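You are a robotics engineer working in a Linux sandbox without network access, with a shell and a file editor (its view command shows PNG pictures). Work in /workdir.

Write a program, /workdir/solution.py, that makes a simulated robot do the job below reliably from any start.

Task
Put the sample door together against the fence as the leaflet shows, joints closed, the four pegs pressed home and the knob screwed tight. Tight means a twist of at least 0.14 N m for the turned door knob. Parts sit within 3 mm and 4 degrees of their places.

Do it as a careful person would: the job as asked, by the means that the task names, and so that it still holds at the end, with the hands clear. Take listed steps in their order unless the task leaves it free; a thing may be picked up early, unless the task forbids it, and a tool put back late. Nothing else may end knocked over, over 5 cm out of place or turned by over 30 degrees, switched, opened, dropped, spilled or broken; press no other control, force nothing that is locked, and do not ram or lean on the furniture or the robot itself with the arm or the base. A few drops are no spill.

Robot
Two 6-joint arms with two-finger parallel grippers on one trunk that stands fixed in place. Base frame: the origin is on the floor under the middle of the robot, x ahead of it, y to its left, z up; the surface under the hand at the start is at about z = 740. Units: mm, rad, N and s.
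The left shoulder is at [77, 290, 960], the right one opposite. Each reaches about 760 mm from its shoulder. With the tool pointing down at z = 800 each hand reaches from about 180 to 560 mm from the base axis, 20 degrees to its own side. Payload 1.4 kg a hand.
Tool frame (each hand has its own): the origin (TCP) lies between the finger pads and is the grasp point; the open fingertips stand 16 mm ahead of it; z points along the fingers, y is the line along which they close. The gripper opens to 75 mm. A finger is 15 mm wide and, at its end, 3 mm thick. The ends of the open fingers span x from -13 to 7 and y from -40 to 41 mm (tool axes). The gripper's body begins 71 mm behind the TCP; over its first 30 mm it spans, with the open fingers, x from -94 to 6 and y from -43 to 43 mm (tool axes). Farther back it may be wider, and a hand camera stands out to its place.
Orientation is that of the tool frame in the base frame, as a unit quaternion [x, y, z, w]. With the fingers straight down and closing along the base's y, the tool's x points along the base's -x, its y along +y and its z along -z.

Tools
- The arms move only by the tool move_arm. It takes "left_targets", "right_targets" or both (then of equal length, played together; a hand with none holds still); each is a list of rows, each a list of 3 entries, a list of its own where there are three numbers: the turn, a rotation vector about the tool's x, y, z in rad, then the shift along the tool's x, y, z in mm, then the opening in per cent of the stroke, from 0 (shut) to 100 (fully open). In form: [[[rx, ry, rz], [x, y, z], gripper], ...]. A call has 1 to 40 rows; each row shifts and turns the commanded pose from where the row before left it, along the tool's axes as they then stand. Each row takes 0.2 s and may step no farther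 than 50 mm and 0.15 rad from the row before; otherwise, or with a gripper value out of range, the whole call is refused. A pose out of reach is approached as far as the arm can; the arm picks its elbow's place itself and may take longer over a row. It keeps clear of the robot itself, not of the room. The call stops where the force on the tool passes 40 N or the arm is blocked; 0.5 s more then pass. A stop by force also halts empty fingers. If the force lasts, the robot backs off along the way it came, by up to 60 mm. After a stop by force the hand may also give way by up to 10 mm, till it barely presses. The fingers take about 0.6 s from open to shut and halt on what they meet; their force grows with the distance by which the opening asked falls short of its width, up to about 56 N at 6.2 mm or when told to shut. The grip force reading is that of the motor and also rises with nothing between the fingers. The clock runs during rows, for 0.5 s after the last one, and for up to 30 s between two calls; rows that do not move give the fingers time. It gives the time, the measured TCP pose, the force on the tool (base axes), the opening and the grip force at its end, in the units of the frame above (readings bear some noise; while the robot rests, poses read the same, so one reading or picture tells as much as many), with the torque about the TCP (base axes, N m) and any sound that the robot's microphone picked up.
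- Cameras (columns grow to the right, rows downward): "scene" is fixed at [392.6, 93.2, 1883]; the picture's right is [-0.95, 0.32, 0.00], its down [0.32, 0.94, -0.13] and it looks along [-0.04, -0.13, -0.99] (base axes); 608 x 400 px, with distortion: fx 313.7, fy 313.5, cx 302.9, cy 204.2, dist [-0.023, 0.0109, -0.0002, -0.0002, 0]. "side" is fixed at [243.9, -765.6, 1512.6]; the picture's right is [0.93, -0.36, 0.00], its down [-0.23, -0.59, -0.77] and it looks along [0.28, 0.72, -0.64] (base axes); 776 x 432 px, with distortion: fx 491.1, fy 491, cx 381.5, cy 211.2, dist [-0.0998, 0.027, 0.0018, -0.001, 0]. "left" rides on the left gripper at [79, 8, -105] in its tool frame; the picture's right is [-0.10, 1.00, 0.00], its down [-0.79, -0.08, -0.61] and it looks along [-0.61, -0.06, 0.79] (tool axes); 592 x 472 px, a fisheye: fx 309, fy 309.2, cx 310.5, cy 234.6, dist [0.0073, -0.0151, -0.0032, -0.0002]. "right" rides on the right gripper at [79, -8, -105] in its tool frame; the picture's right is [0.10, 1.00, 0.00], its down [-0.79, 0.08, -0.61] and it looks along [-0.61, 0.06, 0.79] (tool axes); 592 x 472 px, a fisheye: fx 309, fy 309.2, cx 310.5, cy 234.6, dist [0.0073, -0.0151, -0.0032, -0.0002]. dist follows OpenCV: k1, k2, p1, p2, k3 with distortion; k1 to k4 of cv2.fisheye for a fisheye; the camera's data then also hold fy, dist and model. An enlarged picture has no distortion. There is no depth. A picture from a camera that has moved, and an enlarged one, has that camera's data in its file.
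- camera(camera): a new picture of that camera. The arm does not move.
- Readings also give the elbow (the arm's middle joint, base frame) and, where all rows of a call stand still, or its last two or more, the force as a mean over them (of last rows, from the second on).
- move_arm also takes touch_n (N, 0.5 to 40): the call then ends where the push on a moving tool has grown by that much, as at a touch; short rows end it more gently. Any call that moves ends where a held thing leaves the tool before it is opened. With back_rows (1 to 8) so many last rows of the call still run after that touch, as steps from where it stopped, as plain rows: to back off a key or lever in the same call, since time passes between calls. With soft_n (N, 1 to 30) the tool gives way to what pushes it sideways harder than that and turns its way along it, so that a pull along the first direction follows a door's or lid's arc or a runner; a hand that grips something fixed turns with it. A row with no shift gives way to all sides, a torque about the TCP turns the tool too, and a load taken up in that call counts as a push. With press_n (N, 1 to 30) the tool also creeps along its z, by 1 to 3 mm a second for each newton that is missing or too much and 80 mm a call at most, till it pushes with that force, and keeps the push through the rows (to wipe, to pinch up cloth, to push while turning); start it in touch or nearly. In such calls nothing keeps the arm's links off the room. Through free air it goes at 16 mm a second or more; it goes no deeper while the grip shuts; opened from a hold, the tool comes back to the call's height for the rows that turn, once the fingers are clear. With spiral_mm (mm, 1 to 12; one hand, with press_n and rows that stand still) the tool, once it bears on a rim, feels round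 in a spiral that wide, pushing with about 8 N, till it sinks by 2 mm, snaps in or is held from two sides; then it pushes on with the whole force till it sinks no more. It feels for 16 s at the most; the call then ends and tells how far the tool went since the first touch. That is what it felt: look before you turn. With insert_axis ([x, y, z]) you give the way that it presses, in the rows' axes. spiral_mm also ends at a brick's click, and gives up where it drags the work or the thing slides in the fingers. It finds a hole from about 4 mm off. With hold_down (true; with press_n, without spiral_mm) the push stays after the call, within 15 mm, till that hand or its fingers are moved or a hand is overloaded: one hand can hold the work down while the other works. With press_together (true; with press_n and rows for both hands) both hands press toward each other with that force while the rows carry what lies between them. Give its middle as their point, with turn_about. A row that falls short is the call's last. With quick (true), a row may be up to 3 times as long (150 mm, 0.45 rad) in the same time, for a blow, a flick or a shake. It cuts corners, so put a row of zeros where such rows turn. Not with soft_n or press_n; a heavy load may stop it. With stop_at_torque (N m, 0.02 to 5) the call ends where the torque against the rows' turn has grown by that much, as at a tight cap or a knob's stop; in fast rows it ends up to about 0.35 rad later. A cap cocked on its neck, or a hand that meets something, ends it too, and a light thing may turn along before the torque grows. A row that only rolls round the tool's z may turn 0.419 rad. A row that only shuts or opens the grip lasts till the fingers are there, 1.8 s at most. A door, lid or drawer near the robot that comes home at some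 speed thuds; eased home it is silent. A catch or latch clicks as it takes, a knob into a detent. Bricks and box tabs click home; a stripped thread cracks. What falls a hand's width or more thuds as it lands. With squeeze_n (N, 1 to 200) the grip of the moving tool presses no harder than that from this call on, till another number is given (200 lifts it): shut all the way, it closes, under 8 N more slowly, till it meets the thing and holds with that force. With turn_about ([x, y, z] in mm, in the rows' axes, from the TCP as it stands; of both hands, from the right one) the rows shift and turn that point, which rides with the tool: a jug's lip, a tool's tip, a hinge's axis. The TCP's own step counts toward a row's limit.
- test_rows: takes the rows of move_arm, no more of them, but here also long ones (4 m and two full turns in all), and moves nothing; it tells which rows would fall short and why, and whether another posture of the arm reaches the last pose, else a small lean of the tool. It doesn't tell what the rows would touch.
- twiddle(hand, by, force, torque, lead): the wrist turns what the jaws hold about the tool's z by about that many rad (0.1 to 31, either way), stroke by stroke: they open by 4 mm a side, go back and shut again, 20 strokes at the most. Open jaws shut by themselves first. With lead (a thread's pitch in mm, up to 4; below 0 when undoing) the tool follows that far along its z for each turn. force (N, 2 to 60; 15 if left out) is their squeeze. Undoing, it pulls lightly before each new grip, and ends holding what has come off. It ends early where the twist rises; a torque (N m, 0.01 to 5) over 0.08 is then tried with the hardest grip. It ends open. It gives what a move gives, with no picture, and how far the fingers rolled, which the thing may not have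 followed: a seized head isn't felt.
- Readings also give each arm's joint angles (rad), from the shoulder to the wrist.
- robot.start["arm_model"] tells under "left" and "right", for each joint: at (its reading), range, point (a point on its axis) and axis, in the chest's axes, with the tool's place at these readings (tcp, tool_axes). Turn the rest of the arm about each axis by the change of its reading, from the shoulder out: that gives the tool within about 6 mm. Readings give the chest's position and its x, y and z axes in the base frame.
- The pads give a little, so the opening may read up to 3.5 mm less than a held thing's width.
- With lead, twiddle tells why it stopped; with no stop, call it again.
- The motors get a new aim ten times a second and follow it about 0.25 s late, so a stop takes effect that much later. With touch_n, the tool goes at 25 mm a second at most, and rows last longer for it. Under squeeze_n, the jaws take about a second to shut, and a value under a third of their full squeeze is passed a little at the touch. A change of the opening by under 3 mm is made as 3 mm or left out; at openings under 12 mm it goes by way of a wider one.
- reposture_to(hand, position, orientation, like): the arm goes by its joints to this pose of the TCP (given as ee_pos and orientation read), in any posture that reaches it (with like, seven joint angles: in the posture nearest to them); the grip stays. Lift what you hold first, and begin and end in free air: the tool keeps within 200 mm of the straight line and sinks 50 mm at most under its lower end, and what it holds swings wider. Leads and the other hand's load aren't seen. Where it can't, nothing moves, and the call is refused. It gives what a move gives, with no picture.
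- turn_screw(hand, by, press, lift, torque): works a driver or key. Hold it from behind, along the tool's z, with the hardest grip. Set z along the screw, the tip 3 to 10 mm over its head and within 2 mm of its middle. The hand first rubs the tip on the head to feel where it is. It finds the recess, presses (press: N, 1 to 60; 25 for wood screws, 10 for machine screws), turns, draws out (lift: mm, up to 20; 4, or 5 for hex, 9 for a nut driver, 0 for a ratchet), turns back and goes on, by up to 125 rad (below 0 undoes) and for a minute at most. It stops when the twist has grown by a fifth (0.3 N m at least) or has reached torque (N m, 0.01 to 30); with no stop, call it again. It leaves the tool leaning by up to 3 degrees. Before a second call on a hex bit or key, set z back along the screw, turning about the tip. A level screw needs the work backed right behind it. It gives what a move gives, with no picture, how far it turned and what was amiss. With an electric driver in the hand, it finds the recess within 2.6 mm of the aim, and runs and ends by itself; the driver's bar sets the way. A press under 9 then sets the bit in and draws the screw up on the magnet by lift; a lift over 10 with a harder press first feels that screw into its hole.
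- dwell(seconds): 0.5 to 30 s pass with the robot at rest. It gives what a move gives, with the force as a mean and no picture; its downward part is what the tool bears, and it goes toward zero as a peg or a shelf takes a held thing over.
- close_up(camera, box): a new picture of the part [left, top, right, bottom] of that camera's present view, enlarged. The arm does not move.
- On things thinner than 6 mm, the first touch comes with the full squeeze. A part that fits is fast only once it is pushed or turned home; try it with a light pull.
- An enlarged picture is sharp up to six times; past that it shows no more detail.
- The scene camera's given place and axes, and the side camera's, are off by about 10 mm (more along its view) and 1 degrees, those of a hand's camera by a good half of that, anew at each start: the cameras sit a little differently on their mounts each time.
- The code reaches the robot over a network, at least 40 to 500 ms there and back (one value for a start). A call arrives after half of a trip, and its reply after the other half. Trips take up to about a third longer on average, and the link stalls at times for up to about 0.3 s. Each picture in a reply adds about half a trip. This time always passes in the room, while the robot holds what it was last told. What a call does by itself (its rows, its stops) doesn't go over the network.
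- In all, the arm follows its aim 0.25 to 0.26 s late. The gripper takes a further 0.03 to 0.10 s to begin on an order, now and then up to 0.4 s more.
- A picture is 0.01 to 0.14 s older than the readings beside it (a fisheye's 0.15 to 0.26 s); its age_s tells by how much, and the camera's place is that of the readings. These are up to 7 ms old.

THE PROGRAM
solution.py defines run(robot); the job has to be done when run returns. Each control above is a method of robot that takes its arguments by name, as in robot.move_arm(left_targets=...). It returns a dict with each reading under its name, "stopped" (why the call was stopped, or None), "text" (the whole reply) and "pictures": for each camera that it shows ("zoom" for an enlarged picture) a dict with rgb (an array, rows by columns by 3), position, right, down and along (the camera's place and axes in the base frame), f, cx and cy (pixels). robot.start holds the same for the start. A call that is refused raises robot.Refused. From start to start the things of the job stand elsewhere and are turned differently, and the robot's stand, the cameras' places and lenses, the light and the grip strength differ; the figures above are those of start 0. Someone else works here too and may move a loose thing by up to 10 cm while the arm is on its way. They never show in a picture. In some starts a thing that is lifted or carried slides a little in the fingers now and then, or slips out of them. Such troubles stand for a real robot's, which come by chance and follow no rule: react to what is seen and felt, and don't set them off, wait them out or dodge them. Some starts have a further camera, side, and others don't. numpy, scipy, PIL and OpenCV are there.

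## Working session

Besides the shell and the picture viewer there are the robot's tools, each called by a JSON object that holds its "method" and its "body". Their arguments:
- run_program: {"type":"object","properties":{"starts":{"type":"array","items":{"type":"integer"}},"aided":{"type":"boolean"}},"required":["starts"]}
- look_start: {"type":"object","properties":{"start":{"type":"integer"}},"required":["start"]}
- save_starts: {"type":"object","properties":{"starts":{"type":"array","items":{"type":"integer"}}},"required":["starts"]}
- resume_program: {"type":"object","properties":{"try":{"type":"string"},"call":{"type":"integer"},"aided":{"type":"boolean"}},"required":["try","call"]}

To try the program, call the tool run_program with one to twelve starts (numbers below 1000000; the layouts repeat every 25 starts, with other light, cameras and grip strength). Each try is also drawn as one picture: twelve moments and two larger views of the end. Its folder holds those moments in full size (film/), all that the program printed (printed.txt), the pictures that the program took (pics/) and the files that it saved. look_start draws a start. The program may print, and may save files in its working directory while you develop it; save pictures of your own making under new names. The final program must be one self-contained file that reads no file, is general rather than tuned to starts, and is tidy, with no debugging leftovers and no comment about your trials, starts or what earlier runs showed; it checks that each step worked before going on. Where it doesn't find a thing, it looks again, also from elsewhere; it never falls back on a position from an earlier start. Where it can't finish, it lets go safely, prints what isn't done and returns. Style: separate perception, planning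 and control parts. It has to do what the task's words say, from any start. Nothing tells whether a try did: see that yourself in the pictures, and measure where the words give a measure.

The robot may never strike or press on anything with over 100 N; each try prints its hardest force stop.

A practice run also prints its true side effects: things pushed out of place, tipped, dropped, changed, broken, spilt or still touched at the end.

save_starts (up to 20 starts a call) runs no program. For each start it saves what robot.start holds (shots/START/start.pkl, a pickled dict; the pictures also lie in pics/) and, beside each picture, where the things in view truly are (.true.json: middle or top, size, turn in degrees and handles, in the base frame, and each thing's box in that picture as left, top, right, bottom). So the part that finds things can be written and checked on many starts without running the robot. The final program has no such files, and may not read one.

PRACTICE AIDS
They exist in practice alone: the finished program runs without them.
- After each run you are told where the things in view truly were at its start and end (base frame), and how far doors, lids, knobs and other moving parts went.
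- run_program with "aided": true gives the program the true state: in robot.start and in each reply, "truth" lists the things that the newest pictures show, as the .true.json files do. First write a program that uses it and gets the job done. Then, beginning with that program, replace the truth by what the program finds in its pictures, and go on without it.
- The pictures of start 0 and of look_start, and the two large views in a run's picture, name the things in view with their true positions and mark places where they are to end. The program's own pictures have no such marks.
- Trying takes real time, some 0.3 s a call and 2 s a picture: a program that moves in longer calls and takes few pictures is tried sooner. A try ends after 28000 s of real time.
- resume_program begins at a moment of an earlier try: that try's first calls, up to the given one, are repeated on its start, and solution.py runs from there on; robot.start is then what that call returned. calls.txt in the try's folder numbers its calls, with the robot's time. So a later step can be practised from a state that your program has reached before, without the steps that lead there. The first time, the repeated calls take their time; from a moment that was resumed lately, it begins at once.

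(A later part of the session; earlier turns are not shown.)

```bash
cd /workdir; cat src/50_arm.py
```

```text
# ----------------------------------------------------------------------------
# Control: the arms
# ----------------------------------------------------------------------------

JOINTS = [0, 1, 3, 4, 5, 6]
SHOULDER = 1
STIFFNESS = np.array([80.0, 80.0, 80.0, 10.0, 10.0, 10.0]) * 1000
FRICTION_LAG = np.radians([0.5, 1.8, 0.8, 1.0, 0.8, 0.8])
SLIP_NOISE = np.radians([0.1, 0.2, 0.3, 0.2, 0.15, 0.13])
SLIDING = np.radians([0.3, 0.15, 0.15, 0.15, 0.15, 0.15])
PLAY = np.radians(0.25)
WEIGHT_SAG = np.radians([0, 0.2, 0.2, 0.5, 0.5, 0.5])
USUAL_WEIGHTS = np.array([0, 8, 5, 0.6, 0, 0])
POSE_NOISE = spread(0.15, 0.1)
JOINT_NOISE = math.radians(0.03)
STRAIGHTEST_ELBOW = 0.6


class Chain:
    """An arm's kinematics, as the robot states them."""

    def __init__(self, start, side):
        model = start["arm_model"][side]
        chest = pose(start["chest position"], Rotation.from_matrix(np.transpose(start["chest axes"])).as_matrix())
        self.zero = np.array(model["at"])[JOINTS]
        self.low, self.high = np.array(model["range"])[JOINTS].T
        self.low[2] = STRAIGHTEST_ELBOW - 0.1
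        self.pivots = carry(chest, np.array(model["point"])[JOINTS])
        self.axes = unit(np.array(model["axis"])[JOINTS]) @ chest[:3, :3].T
        self.screws = np.zeros((6, 4, 4))
        self.screws[:, :3, :3] = np.cross(np.eye(3), self.axes[:, None])
        self.screws[:, :3, 3] = np.cross(self.pivots, self.axes)
        self.tool = chest @ pose(model["tcp"], Rotation.from_matrix(np.transpose(model["tool_axes"])).as_matrix())

    def frames(self, joints):
        """The tool's pose, and each joint's axis and a point on it. Takes one set of joints or many."""
        angles = (joints - self.zero)[..., None, None]
        steps = np.eye(4) + np.sin(angles) * self.screws + (1 - np.cos(angles)) * (self.screws @ self.screws)
        links = np.stack(list(itertools.accumulate(np.moveaxis(steps, -3, 0), np.matmul)), axis=-3)
        axes, pivots = (np.einsum("...nij,nj->...ni", links[..., :3, :3], items) for items in (self.axes, self.pivots))
        return links[..., -1, :, :] @ self.tool, axes, pivots + links[..., :3, 3]

    def place(self, joints):
        return self.frames(joints)[0]

    def jacobian(self, joints, point=(0, 0, 0)):
        """How a point of the tool shifts, and how the tool turns, with each joint."""
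        tool, axes, pivots = self.frames(joints)
        return np.vstack([np.cross(axes, carry(tool, point) - pivots).T, axes.T])

    def guess(self, targets):
        """Joints that head the arm and the hand about the right way for these poses."""
        def bearing(p):
            return np.arctan2(p[..., 1, 3] - self.pivots[0, 1], p[..., 0, 3] - self.pivots[0, 0])
        swing = bearing(targets) - bearing(self.tool)
        turn = targets[..., :3, :3] @ self.tool[:3, :3].T
        yaw = np.arctan2(turn[..., 1, 0] - turn[..., 0, 1], turn[..., 0, 0] + turn[..., 1, 1])
        joints = np.tile(self.zero, (*swing.shape, 1))
        joints[..., 0] += swing * np.sign(self.axes[0, 2])
        joints[..., 5] = wrap(joints[..., 5] + (yaw - swing) * np.sign(self.axes[5, 2]))
        return joints

    def solve(self, targets, joints):
        """The joints for one pose or many, from nearby ones; NaN where there are none."""
        for _ in range(20):
            tool, axes, pivots = self.frames(joints)
            turn = rotation_vector(targets[..., :3, :3] @ np.swapaxes(tool[..., :3, :3], -1, -2))
            error = np.concatenate([targets[..., :3, 3] - tool[..., :3, 3], 200 * turn], axis=-1)
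            missed = np.linalg.norm(error, axis=-1, keepdims=True) > 0.005
            if not missed.any():
                break
            slopes = np.concatenate([np.cross(axes, tool[..., None, :3, 3] - pivots), 200 * axes], axis=-1)
            step = np.linalg.solve(slopes @ np.swapaxes(slopes, -1, -2) + 4 * np.eye(6), slopes @ error[..., None])[..., 0]
            joints = joints + step / np.maximum(1, np.abs(step).max(axis=-1, keepdims=True) / 0.5)
        return np.where(missed, np.nan, joints)

    def margin(self, joints):
        """How far the joints are from their ends; below 0 if they are beyond them."""
        return np.nan_to_num(np.minimum(joints - self.low, self.high - joints).min(axis=-1), nan=-1.0)

    def weights(self, joints):
        """About how the arm's own weight loads each joint (N m)."""
        tool, axes, pivots = self.frames(joints)
        masses = np.array([0, 1.4, 1.0, 0.45, 0.4, 0.8])
        centres = (pivots + np.vstack([pivots[1:], tool[:3, 3]])) / 2
        return np.array([masses[j:] @ np.cross(centres[j:] - pivots[j], (0, 0, -0.00981)) @ axes[j] for j in range(6)])


class Calibration:
    """Where an arm's tool truly is over the kit, learnt from its camera (a Kalman filter).

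    The unknowns are the kit's pose, the tool's pose on the wrist, and for each
    joint an offset, its give under weight, its play and a passing error.
    """

    PASSING = np.radians([0.15, 0.1, 0.12, 0.15, 0.15, 0.15])

    def __init__(self, chain, kit):
        self.chain = chain
        self.kit = kit
        self.state = np.zeros(36)
        self.covariance = np.diag(np.concatenate([
            spread(20, 1.5, 2, 0.2), spread(4, 0.7), np.radians(np.full(6, 2.0)),
            (0.0001, 0.002, 0.002, 0.005, 0.01, 0.001), np.radians([0.25, 0.06, 0.08, 0.08, 0.08, 0.08]),
            self.PASSING]) ** 2)
        self.seen_at = chain.zero

    def kept(self, joints):
        """How much of the passing error is left this far from the last picture."""
        return math.exp(-np.linalg.norm(joints - self.seen_at) / 0.5)

    def factors(self, joints, play):
        return np.hstack([np.eye(6), np.diag(self.chain.weights(joints)), np.diag(play), np.eye(6) * self.kept(joints)])

    def frames(self):
        return nudge(self.kit, self.state[:6]), nudge(np.eye(4), self.state[6:12])

    def tool(self, joints, play):
        kit, wrist = self.frames()
        return inverse(kit) @ self.chain.place(joints + self.factors(joints, play) @ self.state[12:]) @ wrist

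    def true_joints(self, targets, near=None):
        kit, wrist = self.frames()
        targets = kit @ targets @ inverse(wrist)
        return self.chain.solve(targets, self.chain.guess(targets) if near is None else near)

    def joints(self, target, near, play):
        """The readings at which the tool truly has a pose; NaN if there are none."""
        true = self.true_joints(target, near)
        readings = true - self.factors(true, play) @ self.state[12:]
        return true - self.factors(readings, play) @ self.state[12:]

    def margins(self, targets):
        """How far the joints would be from their ends at each of many poses."""
        return self.chain.margin(self.true_joints(targets) - self.state[12:18])

    def bearing(self, place):
        """The yaw in which a place on the kit lies from the shoulder."""
        away = place[:3, 3] - carry(inverse(self.frames()[0]), self.chain.pivots[0])
        return math.atan2(away[1], away[0])

    def expect(self, joints, play, mount):
        """Get ready for a picture from here. Gives the camera's pose and its covariance."""
        kept = self.kept(joints)
        self.state[30:] *= kept
        self.covariance[30:] *= kept
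        self.covariance[:, 30:] *= kept
        self.covariance[30:, 30:] += np.diag(self.PASSING ** 2) * (1.2 - kept ** 2)
        self.seen_at = joints
        camera, state = self.tool(joints, play) @ mount, self.state
        self.slopes = np.empty((6, len(state)))
        for index, step in enumerate(1e-5 * np.eye(len(state))):
            self.state = state + step
            self.slopes[:, index] = gap(camera, self.tool(joints, play) @ mount) / 1e-5
        self.state, self.camera = state, camera
        return camera, self.slopes @ self.covariance @ self.slopes.T

    def learn(self, camera, covariance):
        """Take in what the picture made of the expected camera."""
        expected = self.slopes @ self.covariance @ self.slopes.T
        gain = self.covariance @ self.slopes.T @ np.linalg.inv(expected)
        self.state = self.state + gain @ gap(self.camera, camera)
        self.covariance = self.covariance - gain @ (expected - covariance) @ gain.T


class Lag:
    """By how much each joint stays behind its command (a Kalman filter).

    The unknowns are how far the robot's command lies from where it is thought to be,
    each joint's bias and its lag from friction (both in part from the arm's weight).
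    """

    def __init__(self, chain):
        self.chain = chain
        self.state = np.r_[np.zeros(18), FRICTION_LAG, np.zeros(6)]
        self.covariance = np.diag(np.r_[np.zeros(6), np.radians(np.full(6, 0.15)), WEIGHT_SAG, 0.25 * FRICTION_LAG,
                                        WEIGHT_SAG] ** 2)

    def factors(self, joints, direction):
        weights = self.chain.weights(joints)
        return np.hstack([np.eye(6), np.diag(weights), np.diag(direction),
                          np.diag(direction * (np.abs(weights) - USUAL_WEIGHTS))])

    def lead(self, joints, direction):
        return self.factors(joints, direction * np.ones(6)) @ self.state[6:]

    def twists(self, joints):
        _, axes, pivots = self.chain.frames(joints)
        return np.vstack([np.cross(pivots, axes).T, axes.T])

    def forget_command(self, joints, doubt):
        twists = self.twists(joints) * doubt
        self.covariance[:6] = self.covariance[:, :6] = 0
        self.covariance[:6, :6] = twists @ twists.T

    def learn(self, joints, lag, direction, way):
        """Take in the lag after a move, and give the correction for the commanded pose.

        Direction tells which way each joint slid last (0 if it stuck). A lag
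        that is far from the expected one comes from a touch and counts little.
        """
        self.covariance[6:12, 6:12] += np.eye(6) * math.radians(0.02 + 0.1 * min(way, 1.0)) ** 2
        rows = np.hstack([-np.linalg.inv(self.twists(joints)), self.factors(joints, direction)])
        noise = np.diag(np.where(direction != 0, SLIP_NOISE, FRICTION_LAG) ** 2)
        expected, surprise = rows @ self.covariance @ rows.T, lag - rows @ self.state
        oddness = surprise @ np.linalg.solve(expected + noise, surprise)
        gain = self.covariance @ rows.T @ np.linalg.inv(expected + noise * max(1.0, oddness / 20) ** 2)
        self.state = self.state + gain @ surprise
        self.covariance = self.covariance - gain @ rows @ self.covariance
        correction = pose(self.state[:3].copy(), rotation(self.state[3:6]))
        self.state[:6] = 0
        return correction


class Arm:
    """Moves one hand to true poses over the kit, in spite of soft joints with friction."""

    def __init__(self, robot, side):
        self.robot = robot
        self.side = side
        self.chain = Chain(robot.start, side)
        self.lag = Lag(self.chain)
        self.play = np.zeros(6)
        self.joints = np.array(robot.start[f"{side}_joint angles"])[JOINTS]
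        self.read(robot.start)
        self.find_command(SLIP_NOISE)
        self.grip = 100.0
        self.calibration = None
        self.stated_mount = inverse(self.reading) @ stated_pose(robot.start["pictures"][side])
        self.mount = None
        self.held = None
        self.hold = None

    def read(self, reply):
        """Take in a reply. The joints' coarse readings are refined by that of the tool's pose."""
        joints = np.array(reply[f"{self.side}_joint angles"])[JOINTS]
        tool = pose(reply[f"{self.side}_ee_pos"], Rotation.from_quat(reply[f"{self.side}_orientation"]).as_matrix())
        slopes = self.chain.jacobian(joints) / POSE_NOISE[:, None]
        joints += np.linalg.solve(slopes.T @ slopes + np.eye(6) / JOINT_NOISE ** 2,
                                  slopes.T @ (gap(self.chain.place(joints), tool) / POSE_NOISE))
        self.pass_through(joints)
        self.opening = reply[f"{self.side}_gripper_width"]
        self.reading = tool
        self.reply = reply

    def pass_through(self, joints):
        self.play = np.clip(self.play + (joints - self.joints) / PLAY, -1, 1)
        self.joints = joints

    @property
    def tool(self):
        return self.calibration.tool(self.joints, self.play)

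    def joints_for(self, target, near=None):
        joints = self.calibration.joints(target, near, self.play)
        if self.chain.margin(joints) < 0:
            raise Trouble(f"the {self.side} arm can't reach {np.round(target[:3, 3])}")
        return joints

    def slopes(self, point):
        """How a point of the tool shifts over the kit, and how the tool turns, with each joint."""
        return twice(self.calibration.frames()[0][:3, :3].T) @ self.chain.jacobian(self.joints, point)

    def plunge(self, point):
        """Where a point of the tool goes for each mm of height as the shoulder alone turns."""
        way = self.slopes(point)[:3, SHOULDER]
        return way / way[2]

    def row(self, target):
        """The row that takes the command to a pose, rounded as the robot takes it."""
        step = inverse(self.commanded) @ target
        turn, shift = rotation_vector(step[:3, :3]).round(4), step[:3, 3].round(1)
        self.commanded = self.commanded @ pose(shift, rotation(turn))
        return [turn.tolist(), shift.tolist(), float(self.grip)]

    def send(self, commands, rest=0, **options):
        """Run through joint commands, one a row, and stand still for some more rows."""
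        rows = []
        for command in commands:
            whole = gap(self.commanded, self.chain.place(command))
            count = int(max(np.linalg.norm(whole[:3]) / 40, np.linalg.norm(whole[3:]) / 0.13)) + 1
            rows += [self.row(self.chain.place(joints)) for joints in np.linspace(self.command, command, count + 1)[1:]]
            self.command = command
        rows += [[[0, 0, 0], [0, 0, 0], float(self.grip)]] * rest
        for first in range(0, len(rows), 40):
            self.read(self.robot.move_arm(**{f"{self.side}_targets": rows[first:first + 40]}, **options))
            trouble = self.reply["stopped"] or any("out of reach" in key for key in self.reply)
            if trouble:
                self.find_command(2 * FRICTION_LAG)
                raise Trouble(f"the {self.side} arm stopped short: {self.reply['stopped'] or 'out of reach'}")

    def find_command(self, doubt):
        """Where the robot has set the command by itself, take it to lie where the arm is."""
        self.command = self.joints + self.lag.lead(self.joints, 0)
        self.commanded = self.chain.place(self.command)
        self.lag.forget_command(self.joints, doubt)

    def take_over(self, reply):
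        """Go on after a call in which the robot moved the hand by itself."""
        self.read(reply)
        self.find_command(2 * FRICTION_LAG)

    def run(self, path, rest=0, load=None):
        """Follow a path of joint readings. Each joint that is to move is led by its lag, the others rest in the middle.

        A move in touch has a load: by how much more the joints are led, so that they push.
        """
        stops = np.vstack([self.joints, *path])
        directions = np.sign(np.diff(stops, axis=0)) * (np.abs(np.diff(stops, axis=0)) > 1e-5)
        if len(path) > 1:
            path, directions = stops, np.vstack([directions[0], directions])
        self.send([joints + self.lag.lead(joints, direction) + (0 if load is None else load)
                   for joints, direction in zip(path, directions)], rest)
        moved = (self.joints - np.where(directions[-1] > 0, stops.min(axis=0), stops.max(axis=0))) * directions[-1]
        self.play = np.where(moved > 2 * PLAY, directions[-1], self.play)
        if load is None:
            slid, way = np.where(moved > SLIDING, directions[-1], 0), float(np.linalg.norm(self.joints - stops[0]))
            self.commanded = self.lag.learn(self.joints, self.command - self.joints, slid, way) @ self.commanded
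            self.command = self.chain.solve(self.commanded, self.command)

    def swing(self, target, pace=30.0):
        """Go to a pose with the hand's height and lean kept even: straight with a load, else as the joints like best."""
        start, goal = self.tool, self.joints_for(target)
        count = int(1.3 * max(np.linalg.norm(gap(start, target)[:3]), 300 * np.abs(goal - self.joints).max()) / pace) + 3
        shares = np.arange(1, count + 1) / count
        leans = [pose((0, 0, end[2, 3]), rotation((0, 0, -heading(end))) @ end[:3, :3]) for end in (start, target)]
        path = []
        for share in 0.3 * shares + 0.7 * (3 * shares ** 2 - 2 * shares ** 3):
            plain = self.joints + share * (goal - self.joints)
            tool = self.calibration.tool(plain, self.play)
            over = (blend(start, target, share) if self.held else tool)[:2, 3]
            even = self.calibration.joints(flat(*over, heading(tool)) @ blend(*leans, share), plain, self.play)
            path.append(even if self.chain.margin(even) > 0 else plain)
        self.run(path, rest=1)

    def line(self, target, pace=8.0, force=None, point=(0, 0, FINGERTIP)):
        """Move the tool straight to a pose, in touch with a force at one of its points."""
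        start = self.tool
        whole = gap(start, target)
        count = int(max(np.linalg.norm(whole[:3]), 150 * np.linalg.norm(whole[3:])) / pace) + 1
        path = [self.joints]
        for share in np.arange(1, count + 1) / count:
            path.append(self.joints_for(blend(start, target, share), path[-1]))
        self.run(path[1:], 1, None if force is None else self.slopes(point)[:3].T @ force / STIFFNESS)

    def dip(self, depth, point):
        """Lower a point of the tool by the shoulder alone. That way is exact, as no other joint slips."""
        step = np.eye(6)[SHOULDER] * -depth / self.slopes(point)[2, SHOULDER]
        self.run([self.joints + step * share for share in (0.33, 0.67, 1)], 1, np.zeros(6))

    def relax(self):
        self.run([self.joints], 1, np.zeros(6))

    def error(self, target, point=(0, 0, 0)):
        """The step that would bring a point of the tool to where the target has it."""
        return gap(self.tool @ pose(point), target @ pose(point))

    def measure(self, tolerance, point, dipping):
        """Turns an error into shares of the tolerance. Before a dip, what counts sideways is where the dip would end."""
        scale = np.eye(6)
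        if dipping:
            scale[:2, 2] = -self.plunge(point)[:2]
        return scale / tolerance[:, None]

    def correction(self, error, measure, point):
        """The joint steps likeliest to bring an error within its tolerance. Each joint that moves adds its slip."""
        slopes, wanted = measure @ self.slopes(point), measure @ error
        options = []
        for chosen in np.array(list(itertools.product((False, True), repeat=6)))[1:]:
            step = np.zeros(6)
            step[chosen] = np.linalg.lstsq(slopes[:, chosen], wanted, rcond=None)[0]
            left = wanted - slopes @ step
            scatter = np.linalg.norm(slopes * SLIP_NOISE * np.where(chosen, 1, 0.15), axis=1)
            options.append((np.prod(ndtr((1 - left) / scatter) - ndtr((-1 - left) / scatter)), step))
        return max(options, key=lambda option: option[0])[1]

    def settle(self, target, tolerance, point=(0, 0, 0), dipping=False, tries=8):
        """Correct the pose till a point of the tool is within the tolerance, which widens a little with each try."""
        measure = self.measure(tolerance, point, dipping)
        for attempt in range(tries + 1):
            error = self.error(target, point)
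            if np.abs(measure @ error).max() <= 1 + 0.08 * attempt:
                return
            if attempt < tries:
                self.run([self.joints + self.correction(error, measure, point)], rest=1)
        if np.linalg.norm(error[:3]) > 5:
            raise Trouble(f"the {self.side} hand is held back by {error[:3].round()} mm")

    def set_opening(self, opening, **options):
        self.grip = float(np.clip(100 * opening / STROKE, 0, 100))
        self.send([], 2, **options)

    def picture(self):
        """A picture from the hand's camera, taken at rest."""
        for _ in range(3):
            picture = self.robot.camera(camera=self.side)["pictures"][self.side]
            drift = gap(self.reading, stated_pose(picture) @ inverse(self.stated_mount))
            if np.all(np.abs(drift) < spread(2, 0.6)):
                break
            self.send([], 1)
        return picture
```

```bash
cd /workdir; cat src/40_planning.py src/60_skills.py; cat dev/harness.py dev/lib.py dev/ed.py; cat solution.py
```

```text
# ----------------------------------------------------------------------------
# Planning: grips, free places and routes
# ----------------------------------------------------------------------------

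DOWN = np.diag([-1.0, 1.0, -1.0])
FINGERTIP = 16.0
STROKE = 75.0
TRAVEL_HEIGHT = 50.0
FINGER_ROOM = 8.0
JOINT_ROOM = 0.08
HAND_CORNERS = np.array(box((-94, 6), both(43), (-71, -101)) + box((60, 100), both(30), (-90, -125)), float)


def pointing(x, y, z, yaw, tilt):
    """A tool pose with the fingertips over (x, y) and z above the ground, swung forward by tilt."""
    turn = rotation((0, 0, yaw)) @ rotation((0, -tilt, 0)) @ DOWN
    return pose((x, y, z + 6.5 * abs(math.sin(tilt))), turn) @ pose((0, 0, -FINGERTIP))


def raised(tool, height=TRAVEL_HEIGHT):
    return shifted(tool, z=height)


class Grip:
    """A way to hold a part: the tool's pose in the part's frame, the width between the pads and a cost."""

    def __init__(self, tool, width, cost):
        self.tool = tool
        self.width = width
        self.cost = cost


@functools.lru_cache(maxsize=None)
def flat_grips(kind, offsets=(0, -25, 25, -50, 50), tilts=(0, 10, 20, 30, 40)):
    """Grips across a flat part, along its length and with the hand leaning along it."""
    shape = SHAPES[kind]
    size = shape.high - shape.low
    along = 0.0 if size[0] > size[1] else math.pi / 2
    grips = []
    for yaw, offset, tilt in itertools.product((along, along + math.pi), offsets, np.radians(tilts)):
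        tool = flat(*shape.middle[:2], yaw) @ pointing(offset + 7 * math.tan(tilt), 0, 3, 0, tilt)
        grips.append(Grip(tool, size[:2].min(), (offset / 45) ** 2 + 2 * (tilt - 0.1) ** 2))
    return grips


@functools.lru_cache(maxsize=None)
def pushers(kind, side, offset=0.0):
    """Ways to set both open fingers against the long side of a board or stile: its +x side or its -x side."""
    shape = SHAPES[kind]
    grips = []
    for yaw, tilt in itertools.product((0, math.pi), np.radians((15, 25, 32, 40))):
        tool = pointing(0, offset, 5, yaw, tilt)
        fingers = carry(tool, finger_shape(STROKE).points)
        nearest = (side * fingers[fingers[:, 2] < THICKNESS - 1, 0]).min()
        touching = shifted(tool, x=(shape.high if side > 0 else shape.low)[0] - side * nearest)
        grips.append(Grip(touching, STROKE - 2 * FINGER_ROOM, 3 * (tilt - 0.5) ** 2))
    return grips


def room(points, bodies):
    """At least how far points lie from all these bodies."""
    centre = points.mean(axis=0)
    reach = np.linalg.norm(points - centre, axis=1).max() + 15
    near = [body for body in bodies
            if np.linalg.norm(body.middle - centre) < reach + np.linalg.norm(body.shape.high - body.shape.low) / 2]
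    return min([15.0, points[:, 2].min() + KIT_HEIGHT] + [-depth_in(body, points).max() for body in near])


def hand_fits(tool, opening, bodies):
    fingers = carry(tool, finger_shape(float(round(opening))).points[::4])
    return room(fingers, bodies) > 1.5 and room(carry(tool, HAND_CORNERS), bodies) > 10


def strain(arm, tools):
    """For each tool pose and the one high above it: a cost that grows as the joints near their ends."""
    tools = np.array(tools)
    high = tools.copy()
    high[..., 2, 3] += TRAVEL_HEIGHT + 5
    margins = arm.calibration.margins(np.array([tools, high]).reshape(-1, 4, 4)).reshape(2, *tools.shape[:-2]).min(axis=0)
    return np.where(margins > JOINT_ROOM, 0.1 / np.maximum(margins, JOINT_ROOM) ** 1.3, np.inf)


def ways(arms, grips, places):
    """For each arm and grip, the cost of holding a part at each of these poses."""
    tools = [[place @ grip.tool for place in places] for grip in grips]
    return {(arm, grip): costs for arm in arms for grip, costs in zip(grips, strain(arm, tools))}


def best_way(arms, grips, places, bodies):
    """The arm and grip that best hold a part at all these poses, with room for the fingers; None if none does."""
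    rated = [(costs.max() + grip.cost, arm, grip) for (arm, grip), costs in ways(arms, grips, places).items()]
    for cost, arm, grip in sorted(rated, key=lambda option: option[0]):
        if cost < np.inf and all(hand_fits(place @ grip.tool, grip.width + 2 * FINGER_ROOM, bodies) for place in places):
            return arm, grip
    return None


def free_places(kind, bodies, yaws):
    """Poses in which a part lies well on the mat with room all round it."""
    shape = SHAPES[kind]
    outline = shape.points[::6] * (1, 1, 0) + (0, 0, 13.5)
    for x, y, yaw in itertools.product(range(-120, 101, 20), range(-380, 381, 30), yaws):
        points = carry(flat(x, y, yaw), outline)
        if np.all(np.abs(points[:, :2]) < KIT_HALF - 4) and room(points, bodies) > 13:
            yield flat(x, y, yaw)


def stopover(arms, part, goals, bodies):
    """A free place from which a part can go on to its goals with a new grip; None if there is none."""
    places = list(free_places(part.kind, bodies, np.radians([0, 90, 180, 270])))
    if not places:
        return None
    grips = flat_grips(part.kind, (0, -40, 40), (0, 20, 35))
    total = np.zeros(len(places))
    for ends in ([part.pose], goals):
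        costs = [np.full(len(places), np.inf)]
        for (arm, grip), at_ends in ways(arms, grips, ends).items():
            if at_ends.max() < np.inf:
                costs.append(np.maximum(at_ends.max(), ways([arm], [grip], places)[arm, grip]) + grip.cost)
        total += np.min(costs, axis=0) + [np.linalg.norm(place[:3, 3] - ends[0][:3, 3]) / 600 for place in places]
    for index in np.argsort(total)[:20]:
        if total[index] < np.inf and best_way(arms, flat_grips(part.kind), [part.pose, places[index]], bodies):
            return places[index]
    return None


def drag_plan(arms, part, goals, bodies):
    """Where to draw a board or stile that lies out of reach: its side to draw by and the place; None if nowhere."""
    side = 1 if part.pose[0, 0] > 0 else -1
    outline = part.shape.points[::6] * (1, 1, 0) + (0, 0, 13.5)
    best = None
    for distance in range(20, 141, 20):
        place = part.pose @ flat(-side * distance, 0)
        points = carry(place, outline)
        if room(points, bodies) < 6 or points[:, 0].min() < -KIT_HALF[0]:
            break
        if best_way(arms, flat_grips(part.kind), [place], bodies):
            best = side, place
            if best_way(arms, flat_grips(part.kind, tilts=(0, 10, 20, 30)), [shifted(place, x=20), *goals], bodies):
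                break
    return best

# ----------------------------------------------------------------------------
# Control: handling the parts
# ----------------------------------------------------------------------------

FINE = spread(0.7, 0.4, 0.8, 0.8)
PARKED = np.array([-1.05, 0.0, 1.8, 1.3, math.pi / 2, 0.0])
COARSE = spread(1.5, 1.2, 1.3, 1.5)


class Worker:
    """Picks, places and pushes parts with one hand at a time, while the other keeps out of the way."""

    def __init__(self, robot):
        self.bench = Bench(robot)
        self.arms = [Arm(robot, side) for side in ("left", "right")]
        self.busy = set(self.arms)
        for arm in self.arms:
            arm.calibration = Calibration(arm.chain, self.bench.frame)

    def rise(self, arm):
        """Lift the hand, and what it holds, clear of everything on the kit."""
        tool = arm.tool
        points = [carry(tool, finger_shape(0).corners)]
        if arm.held:
            points.append(carry(tool @ arm.hold, arm.held.shape.corners))
        lacking = TRAVEL_HEIGHT - np.vstack(points)[:, 2].min()
        if lacking > 5:
            arm.line(raised(tool, lacking), pace=10)

    def park(self, arm):
        if arm in self.busy:
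            self.rise(arm)
            arm.swing(arm.calibration.tool(PARKED, arm.play), pace=40)
            self.busy.remove(arm)

    def survey(self):
        for arm in self.arms:
            self.park(arm)
        self.bench.survey()

    def employ(self, arm):
        """Get a hand ready to move over the kit. The first time, it gets its bearings from high up."""
        for other in self.arms:
            if other is not arm:
                self.park(other)
        self.busy.add(arm)
        if arm.mount is None:
            arm.calibration = Calibration(arm.chain, self.bench.frame)
            side = 1 if arm.side == "left" else -1
            for x, y, z, yaw, tilt in ((-40, 90, 130, 0, 0.3), (-90, 130, 100, -1.2, 0.2), (-20, 250, 90, 0, 0.3)):
                arm.swing(pointing(x, side * y, z, side * yaw, tilt))
                self.bench.look(arm)

    def travel(self, arm, tool):
        """Go high over a tool pose."""
        self.employ(arm)
        self.rise(arm)
        arm.swing(raised(tool))

    def pick(self, arm, part, grip):
        """Take a part from under the hand."""
        arm.set_opening(grip.width + 2 * FINGER_ROOM)
        arm.line(raised(part.pose @ grip.tool, THICKNESS + 4))
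        view, fit = self.bench.look(arm, part)
        if fit.shares[part] < 0.3:
            raise Trouble(f"the {part.kind} has gone from under the hand")
        arm.line(part.pose @ grip.tool, pace=5)
        arm.settle(part.pose @ grip.tool, COARSE)
        arm.set_opening(0)
        arm.send([], 2)
        if not grip.width - 5 < arm.opening < grip.width + 2.5:
            raise Trouble(f"the fingers missed the {part.kind}")
        self.bench.parts.remove(part)
        slip = gap(inverse(grip.tool), inverse(arm.tool) @ part.pose) * (1, 0, 1, 0, 1, 0)
        arm.held, arm.hold = part, nudge(inverse(grip.tool), slip)
        part.doubt = spread(2, 2)

    def bring(self, arm, place, tolerance, point=(0, 0, 0)):
        """Bring a point of the held part to where a pose of the part has it, checking by the camera."""
        arm.line(place @ inverse(arm.hold), pace=6)
        for _ in range(3):
            self.bench.look(arm)
            target, lever = place @ inverse(arm.hold), carry(arm.hold, point)
            if np.all(np.abs(arm.error(target, lever)) < 1.3 * tolerance):
                return
            arm.settle(target, tolerance, lever)

    def let_go(self, arm):
        part, place = arm.held, arm.tool @ arm.hold
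        arm.set_opening(arm.opening + 2 + 2 * FINGER_ROOM)
        arm.held = None
        self.bench.parts.append(part)
        part.pose, part.doubt = flat(*place[:2, 3], yaw_of(place)), level_doubt(1.5, 1)
        self.rise(arm)
        self.bench.look(arm, part)

    def reach_for(self, arm, part, tool):
        """Go over a part and look at it. Gives the part, and whether it lies as planned."""
        planned = part.pose
        self.travel(arm, planned @ tool)
        part = self.bench.inspect(arm, part)
        return part, np.all(np.abs(gap(planned, part.pose)) < spread(6, 5))

    def take(self, part, goals):
        """Pick a part up in a grip that serves at the goals. On the way it may be drawn nearer or set down."""
        for _ in range(8):
            bodies, grips = self.bench.others(part), flat_grips(part.kind)
            way = best_way(self.arms, grips, [part.pose, *goals], bodies)
            stop = None if way else stopover(self.arms, part, goals, bodies)
            if way is None and stop is None:
                part = self.draw_near(part, goals)
                continue
            arm, grip = way or best_way(self.arms, grips, [part.pose, stop], bodies)
            part, as_planned = self.reach_for(arm, part, grip.tool)
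            if as_planned:
                self.pick(arm, part, grip)
                if way:
                    return arm
                self.put(arm, stop)
        raise Trouble(f"the {part.kind} doesn't stay where it is seen")

    def draw_near(self, part, goals):
        plan = drag_plan(self.arms, part, goals, self.bench.others(part)) if part.kind != "rail" else None
        if plan is None:
            raise Trouble(f"no hand can take the {part.kind}")
        return self.shove(part, plan[1], plan[0])

    def shove(self, part, place, side=-1, force=0.0, offset=0.0):
        """Slide a board or stile over the mat to a place, with both open fingers against one of its long sides."""
        back = flat(6 * side, 0)
        way = best_way(self.arms, pushers(part.kind, side, offset), [part.pose @ back, place], self.bench.others(part))
        if way is None:
            raise Trouble(f"no hand can push the {part.kind}")
        arm, grip = way
        part, as_planned = self.reach_for(arm, part, back @ grip.tool)
        if not as_planned:
            return part
        arm.set_opening(STROKE)
        start = part.pose @ back
        arm.line(start @ grip.tool, pace=6)
        arm.settle(start @ grip.tool, COARSE)
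        direction = -side * place[:3, 0]
        count = int(np.linalg.norm(gap(start, place)[:3]) / 15) + 1
        for share in np.arange(1, count + 1) / count:
            aim = blend(start, place, share) @ grip.tool
            arm.line(aim, 5)
            if arm.error(aim, (0, 0, FINGERTIP))[:3] @ direction > 6:
                break
        if force:
            arm.line(aim, 5, arm.give(arm.joints, direction, (0, 0, FINGERTIP)), force)
        reached = arm.tool @ inverse(grip.tool)
        part.pose, part.doubt = flat(*reached[:2, 3], yaw_of(reached)), level_doubt(2.5, 2)
        arm.line(raised(part.pose @ back @ grip.tool, 3))
        self.rise(arm)
        self.bench.look(arm, part)
        return part

    def feed(self, arm, place):
        """Slide the held rail's tenon into the groove, along it to the mortise's wall and home. Tells if it got there."""
        tip = (99 * np.sign(place[0, 0]), 0, 9)
        outward = np.sign(place[1, 3])
        self.bring(arm, shifted(place, -33, -2 * outward, 0.7), spread(1.5, 0.7, 0.8, 0.8), tip)
        lever = carry(arm.hold, tip)
        for short, aside in ((26, -2), (20, -2), (19, 2), (12, 1), (0, 0)):
            aim = shifted(place, -short, aside * outward, 0.5) @ inverse(arm.hold)
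            arm.line(aim, pace=3)
            if arm.error(aim, lever)[0] > 5:
                return False
        arm.line(shifted(aim, x=1), 3, arm.give(arm.joints, np.array([1.0, 0, 0]), lever), 3.0)
        arm.line(arm.tool)
        return arm.error(aim, lever)[0] < 2

    def hover(self, arm, place):
        """Carry the held part to just over a place on the mat."""
        self.travel(arm, place @ inverse(arm.hold))
        self.bench.look(arm)
        self.bring(arm, raised(place, THICKNESS + 6), 2 * COARSE)

    def put(self, arm, place):
        self.hover(arm, place)
        self.bring(arm, raised(place, 2), COARSE)
        arm.line(raised(place, -0.5) @ inverse(arm.hold))
        self.let_go(arm)
"""dev: logging hooks. use: from harness import *; hook(robot)"""
import sys; sys.path.insert(0,'/workdir/dev')
import lib
from lib import *
import traceback,os
class G: n=0; K=None; truth=[]; f=None; robot=None; calls=0; t=0; pics=True
def log(*a):
    if G.f is None: G.f=open('log.txt','w')
    print(f'[{G.calls}]',*a,file=G.f); G.f.flush()
def v(x,n=1): return '('+' '.join(f'{a:.{n}f}' for a in np.ravel(x))+')'
def ps(P): return v([*P[:3,3],np.degrees(yaw_of(P)),np.degrees(lean_of(P))])
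def ts(T): return v([*T[:3,3],np.degrees(heading(T)),np.degrees(np.arccos(np.clip(-T[2,2],-1,1)))])
def es(e): return v(np.r_[e[:3],np.degrees(e[3:])])
class Logged:
    def __init__(s,r): s._r=r; s.start=r.start; s.Refused=r.Refused
    def __getattr__(s,name):
        f=getattr(s._r,name)
        def call(**k):
            out=f(**k); G.calls+=1; G.t=out.get('t',G.t)
            if 'truth' in out and out.get('pictures'): G.truth=out['truth']
            opts={a:b for a,b in k.items() if 'targets' not in a}
            if out.get('stopped') or (name not in('camera','close_up') and opts): log(name,opts,'STOP:',out.get('stopped'),[(a,b) for a,b in out.items() if not any(a.startswith(p) for p in('left_','right_','chest','text','truth','pictures','stopped','left joints','right joints'))])
            elif any('sound' in a or 'reach' in a for a in out): log(name,[(a,b) for a,b in out.items() if 'sound' in a or 'reach' in a])
            return out
        return call
def truth_of(part):
    if G.K is None: return ''
    c=[t for t in G.truth if KINDS.get(t['name'])==part.kind]
    if not c: return 'T?'
    t=min(c,key=lambda t:np.linalg.norm(carry(inverse(G.K),t['centre'])-part.middle))
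    return 'T'+v([*(carry(inverse(G.K),t['centre'])-part.middle),wrap(np.radians(t['yaw']+(-90 if part.kind=='tongued stile' else 90)))*57.3,t['tilt']])
def trace(cls,name,show):
    f=getattr(cls,name)
    def g(self,*a,**k):
        n=G.calls
        try: r=f(self,*a,**k)
        except Trouble as e: log(name,'TROUBLE',e); raise
        s=show(self,r,G.calls-n,*a,**k)
        if s is not None: log(name,s)
        return r
    setattr(cls,name,g)
def show_look(b,r,n,arm,*unsure):
    view,fit=r; G.n+=1
    if G.pics: cv2.imwrite(f'v{G.n:03d}.jpg',draw(view,b.bodies+view.riders,1.5),[1,80])
    d=gap(arm.calibration.camera,view.pose); tool=view.pose@inverse(arm.mount); d=gap(arm.calibration.camera@inverse(arm.mount),tool)
    s=f'#{G.n} {arm.side[0]} {ts(tool)} sh {fit.share:.2f}/{fit.count} d{es(d)} n{n}'
    for p in list(unsure)+([arm.held] if arm.held else []): s+=f' | {p.kind[:7]} {ps(p.pose)} {fit.shares.get(p,-1):.2f}/{fit.counts.get(p,0)} {truth_of(p)}'
    low=[f'{p.kind[:5]}{v(p.pose[:2,3],0)}{fit.shares[p]:.2f}/{fit.counts[p]}' for p in b.parts if fit.counts[p]>100 and fit.shares[p]<.4]
    return s+(' LOW '+' '.join(low) if low else '')
RAW=[]
def raw_hook():
    f=Arm.run
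    def g(a,path,rest=0,give=np.zeros(6),force=0.0):
        q0=a.joints.copy(); c0=a.command.copy(); sent=[]; s=a.send
        def send(commands,rest=0,**o): sent.extend(commands); return s(commands,rest,**o)
        a.send=send
        try: f(a,path,rest,give,force)
        finally: del a.send
        RAW.append(dict(n=G.calls,side=a.side,q0=q0,c0=c0,path=np.array(path),sent=np.array(sent),q=a.joints.copy(),c=a.command.copy(),rest=rest,force=force,held=a.held.kind if a.held else None,t=G.t,F=a.reply[a.side+'_wrist_force'],M=a.reply[a.side+'_torque']))
    Arm.run=g
def door(w): log('DOOR',' '.join(f'{p.kind[:5]}{ps(p.pose)}{truth_of(p)}' for p in w.bench.parts if abs(p.pose[1,3])<140))
def hook(robot):
    raw_hook()
    if 'truth' in robot.start:
        k=[t for t in robot.start['truth'] if 'kit' in t['name']]
        if k: G.K=flat(*k[0]['centre'][:2],0,757)
    trace(Bench,'look',show_look)
    trace(Bench,'survey',lambda b,r,n:' '.join(f'{p.kind[:7]}{ps(p.pose)}' for p in b.parts))
    trace(Bench,'inspect',lambda b,r,n,arm,p:None if r is p else f'changed to {ps(r.pose)}')
    trace(Arm,'settle',lambda a,r,n,T,tol,point=(0,0,0),**k:f'{n}x left {es(a.error(T,point))}' if n else None)
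    trace(Arm,'line',lambda a,r,n,T,*x,**k:f'{ts(T)} err {es(a.error(T))} F{v(a.reply[a.side+"_wrist_force"])} f={a.lag.force:.1f}')
    trace(Arm,'swing',lambda a,r,n,T,*x,**k:f'{a.side[0]} {ts(T)} err {es(a.error(T))}')
    trace(Worker,'pick',lambda w,r,n,arm,p,g:f'{p.kind} opening {arm.opening} force {arm.reply[arm.side+"_gripper_force"]}')
    G.robot=Logged(robot); return G.robot
def guarded(f,robot):
    t=time.time()
    try: f(hook(robot))
    except Exception: log(traceback.format_exc()); print(traceback.format_exc()[-900:])
    pickle.dump((RAW,{k:x for k,x in robot.start.items() if k!='pictures'}),open('raw.pkl','wb'))
    print('real %.0f s, cpu %.0f s, looks %d'%(time.time()-t,time.process_time(),G.n))

class _P(pickle.Pickler):
    def persistent_id(s,o): return 'robot' if isinstance(o,Logged) else None
class _U(pickle.Unpickler):
    def persistent_load(s,i): return G.robot
def checkpoint(w,name):
    with open(f'cp_{name}.pkl','wb') as f: _P(f).dump((w,G.calls,G.K,G.n))
    door(w); log('CHECKPOINT',name)
def restore(path):
    w,G.calls,G.K,G.n=_U(open('/workdir/runs/'+path,'rb')).load(); return w
"""dev: load all src files into one namespace"""
import glob as _g
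for _f in sorted(_g.glob('/workdir/src/*.py')): exec(compile(open(_f).read(),_f,'exec'))
import pickle,json,sys,time
np.set_printoptions(precision=2,suppress=True,linewidth=200)
KINDS={'tongued stile':'tongued stile','grooved stile':'grooved stile','tenoned rail':'rail','tongued board':'board','walnut peg':'peg','turned door knob':'knob'}
def truth_things(s):
    T={}
    for f in _g.glob(f'/workdir/shots/{s%25}/pics/*.true.json'):
        for t in json.load(open(f))['things']: T[(t['name'],tuple(t['centre']))]=t
    return list(T.values())
def truth_world(things,K=None):
    if K is None:
        k=[t for t in things if 'kit' in t['name']][0]['centre']; K=flat(k[0],k[1],0,757)
    B=[Body('kit',np.eye(4))]
    for t in things:
        if t['name'] not in KINDS: continue
        kind=KINDS[t['name']]; sh=SHAPES[kind]; c=carry(inverse(K),t['centre'])
        yaw=np.radians(t['yaw']+(-90 if kind=='tongued stile' else 90)); R=rotation((0,0,yaw))
        if t['tilt']>2: R=rotation((0,-np.radians(t['tilt']),0))@R
        P=pose(c-R@sh.middle,R)
        if t['tilt']<=2: P[2,3]=t['foot_top_z'][0]-757
        B.append(Body(kind,P))
    return K,B
def start_of(s): return pickle.load(open(f'/workdir/shots/{s}/start.pkl','rb'))
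def draw(view,bodies,scale=1,wanted=None):
    wanted=wanted or [b for b in bodies if b.kind!='palm']
    e=Edges(view,bodies,wanted); P=e.points(bodies); g,off,there=e.match(view,P,2)
    im=cv2.resize(np.clip(view.rgb[...,::-1],0,255).astype(np.uint8),None,fx=scale,fy=scale,interpolation=cv2.INTER_CUBIC)
    for u,o,t in zip(view.pixels(P),off,there):
        cv2.circle(im,tuple(np.round(((u+.5)*scale-.5)*16).astype(int)),11,(0,255,0) if t and abs(o)<.8 else (0,0,255),-1,cv2.LINE_AA,4)
    return im
def tool_of(st,h): return pose(st[h+'_ee_pos'],Rotation.from_quat(st[h+'_orientation']).as_matrix())
def classes(v):
    col={PINE:(150,230,240),CEDAR:(40,60,230),WALNUT:(200,0,200),FELT:(200,120,0),BLACK:(0,0,0),STEEL:(128,128,128),UNKNOWN:(128,128,128),TABLE:(255,255,255),DESK_MAT:(0,120,0)}
    return sum(v.belief[m][...,None]*np.array(c) for m,c in col.items()).clip(0,255).astype(np.uint8)
def sub(f,a,b,n=1):
    f='/workdir/'+f; s=open(f).read(); assert s.count(a)>=1,(f,a); open(f,'w').write(s.replace(a,b) if n==0 else s.replace(a,b,n))
def between(f,a,b,new):
    f='/workdir/'+f; s=open(f).read(); i=s.index(a); j=s.index(b,i) if b else len(s); open(f,'w').write(s[:i]+new+s[j:])
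import sys; sys.path.insert(0,'/workdir/dev')
from harness import *
X=np.array([1.0,0,0]); Z=np.array([0,0,1.0])
def show(arm,tag): log(tag,ts(arm.tool),'held',ps(arm.tool@arm.hold) if arm.held else '','F',v(arm.reply[arm.side+'_wrist_force']),'M',v(arm.reply[arm.side+'_torque'],2),'w',arm.opening,'t',G.t)
def special(arm,name,**k):
    arm.read(getattr(arm.robot,name)(**k)); show(arm,name)
def push(arm,place,f,direction=-Z):
    T=place@inverse(arm.hold); q=arm.joints_for(T,arm.joints); g=arm.give(q,direction,arm.hold[:3,3])
    d=np.sign(g)*(np.abs(g)>.15*np.abs(g).max())
    goal=q+arm.lag.lead(q,0)+g*f
    arm.send([arm.command+(goal-arm.command)*s for s in (.33,.66,1)],2); show(arm,f'push {f} cmd off {v(gap(arm.reading,arm.commanded)[:3],0)} {v(np.degrees(arm.command-arm.joints))}')
def pegs(w):
    b=w.bench; arm=w.arms[1]; arm.hold=arm.hold@pose((-1.0,0,0.5)); st=b.of_kind('grooved stile')[0]
    for k in range(8):
        hole=carry(st.pose,(-6,-110,18)); place=flat(*hole[:2],0,18)
        w.bring(arm,raised(place,1.5),spread(.4,2,.7,.8))
        arm.line(raised(place,-4.5)@inverse(arm.hold),1.5); show(arm,'peck'); view,fit=b.look(arm); door(w)
        tip=arm.held.pose[:3,3]
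        if tip[2]<16: break
        eye=view.pose[:3,3]; true=eye+(tip-eye)*(eye[2]-18)/(eye[2]-tip[2]); log('touched at',v(true-hole),v(true-tip))
        arm.hold=inverse(arm.tool)@shifted(arm.tool@arm.hold,*(true-tip))
    checkpoint(w,'peg_in')
    arm.line(raised(place,-10)@inverse(arm.hold),1.5); show(arm,'deeper'); b.look(arm)
    for f in (4,8,12,16,20,24,28,32,36):
        z=(arm.tool@arm.hold)[2,3]; push(arm,raised(place,z-18-1),f)
        if f%8==0: b.look(arm); door(w)
def knobs(w):
    b=w.bench; arm=w.arms[1]; arm.hold=arm.hold@pose((-1.8,0,1.3)); st=b.of_kind('tongued stile')[0]
    place=flat(*st.pose[:2,3],0,STUD_TOP)
    w.bring(arm,raised(place,1.5),spread(.4,2,.7,.6))
    arm.line(raised(place,-4.5)@inverse(arm.hold),1.5); show(arm,'peck'); b.look(arm)
    push(arm,arm.tool@arm.hold,8); b.look(arm); checkpoint(w,'knob_on')
    for k in range(4):
        special(arm,'move_arm',right_targets=[[[0,0,.14],[0,0,0],0]]*3); arm.commanded=arm.commanded@flat(0,0,.42); arm.command=arm.chain.solve(arm.commanded,arm.command)
    b.look(arm,st); checkpoint(w,'knob_turned')
    here=arm.tool@arm.hold
    for f in (0,-4,-7): push(arm,here,f); b.look(arm,st)
def main(robot):
    if robot.start['right_gripper_width']<15: pegs(restore('022_start3/cp_peg_over.pkl'))
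    else: knobs(restore('022_start14/cp_knob_over.pkl'))
def run(robot): guarded(main,robot)
```

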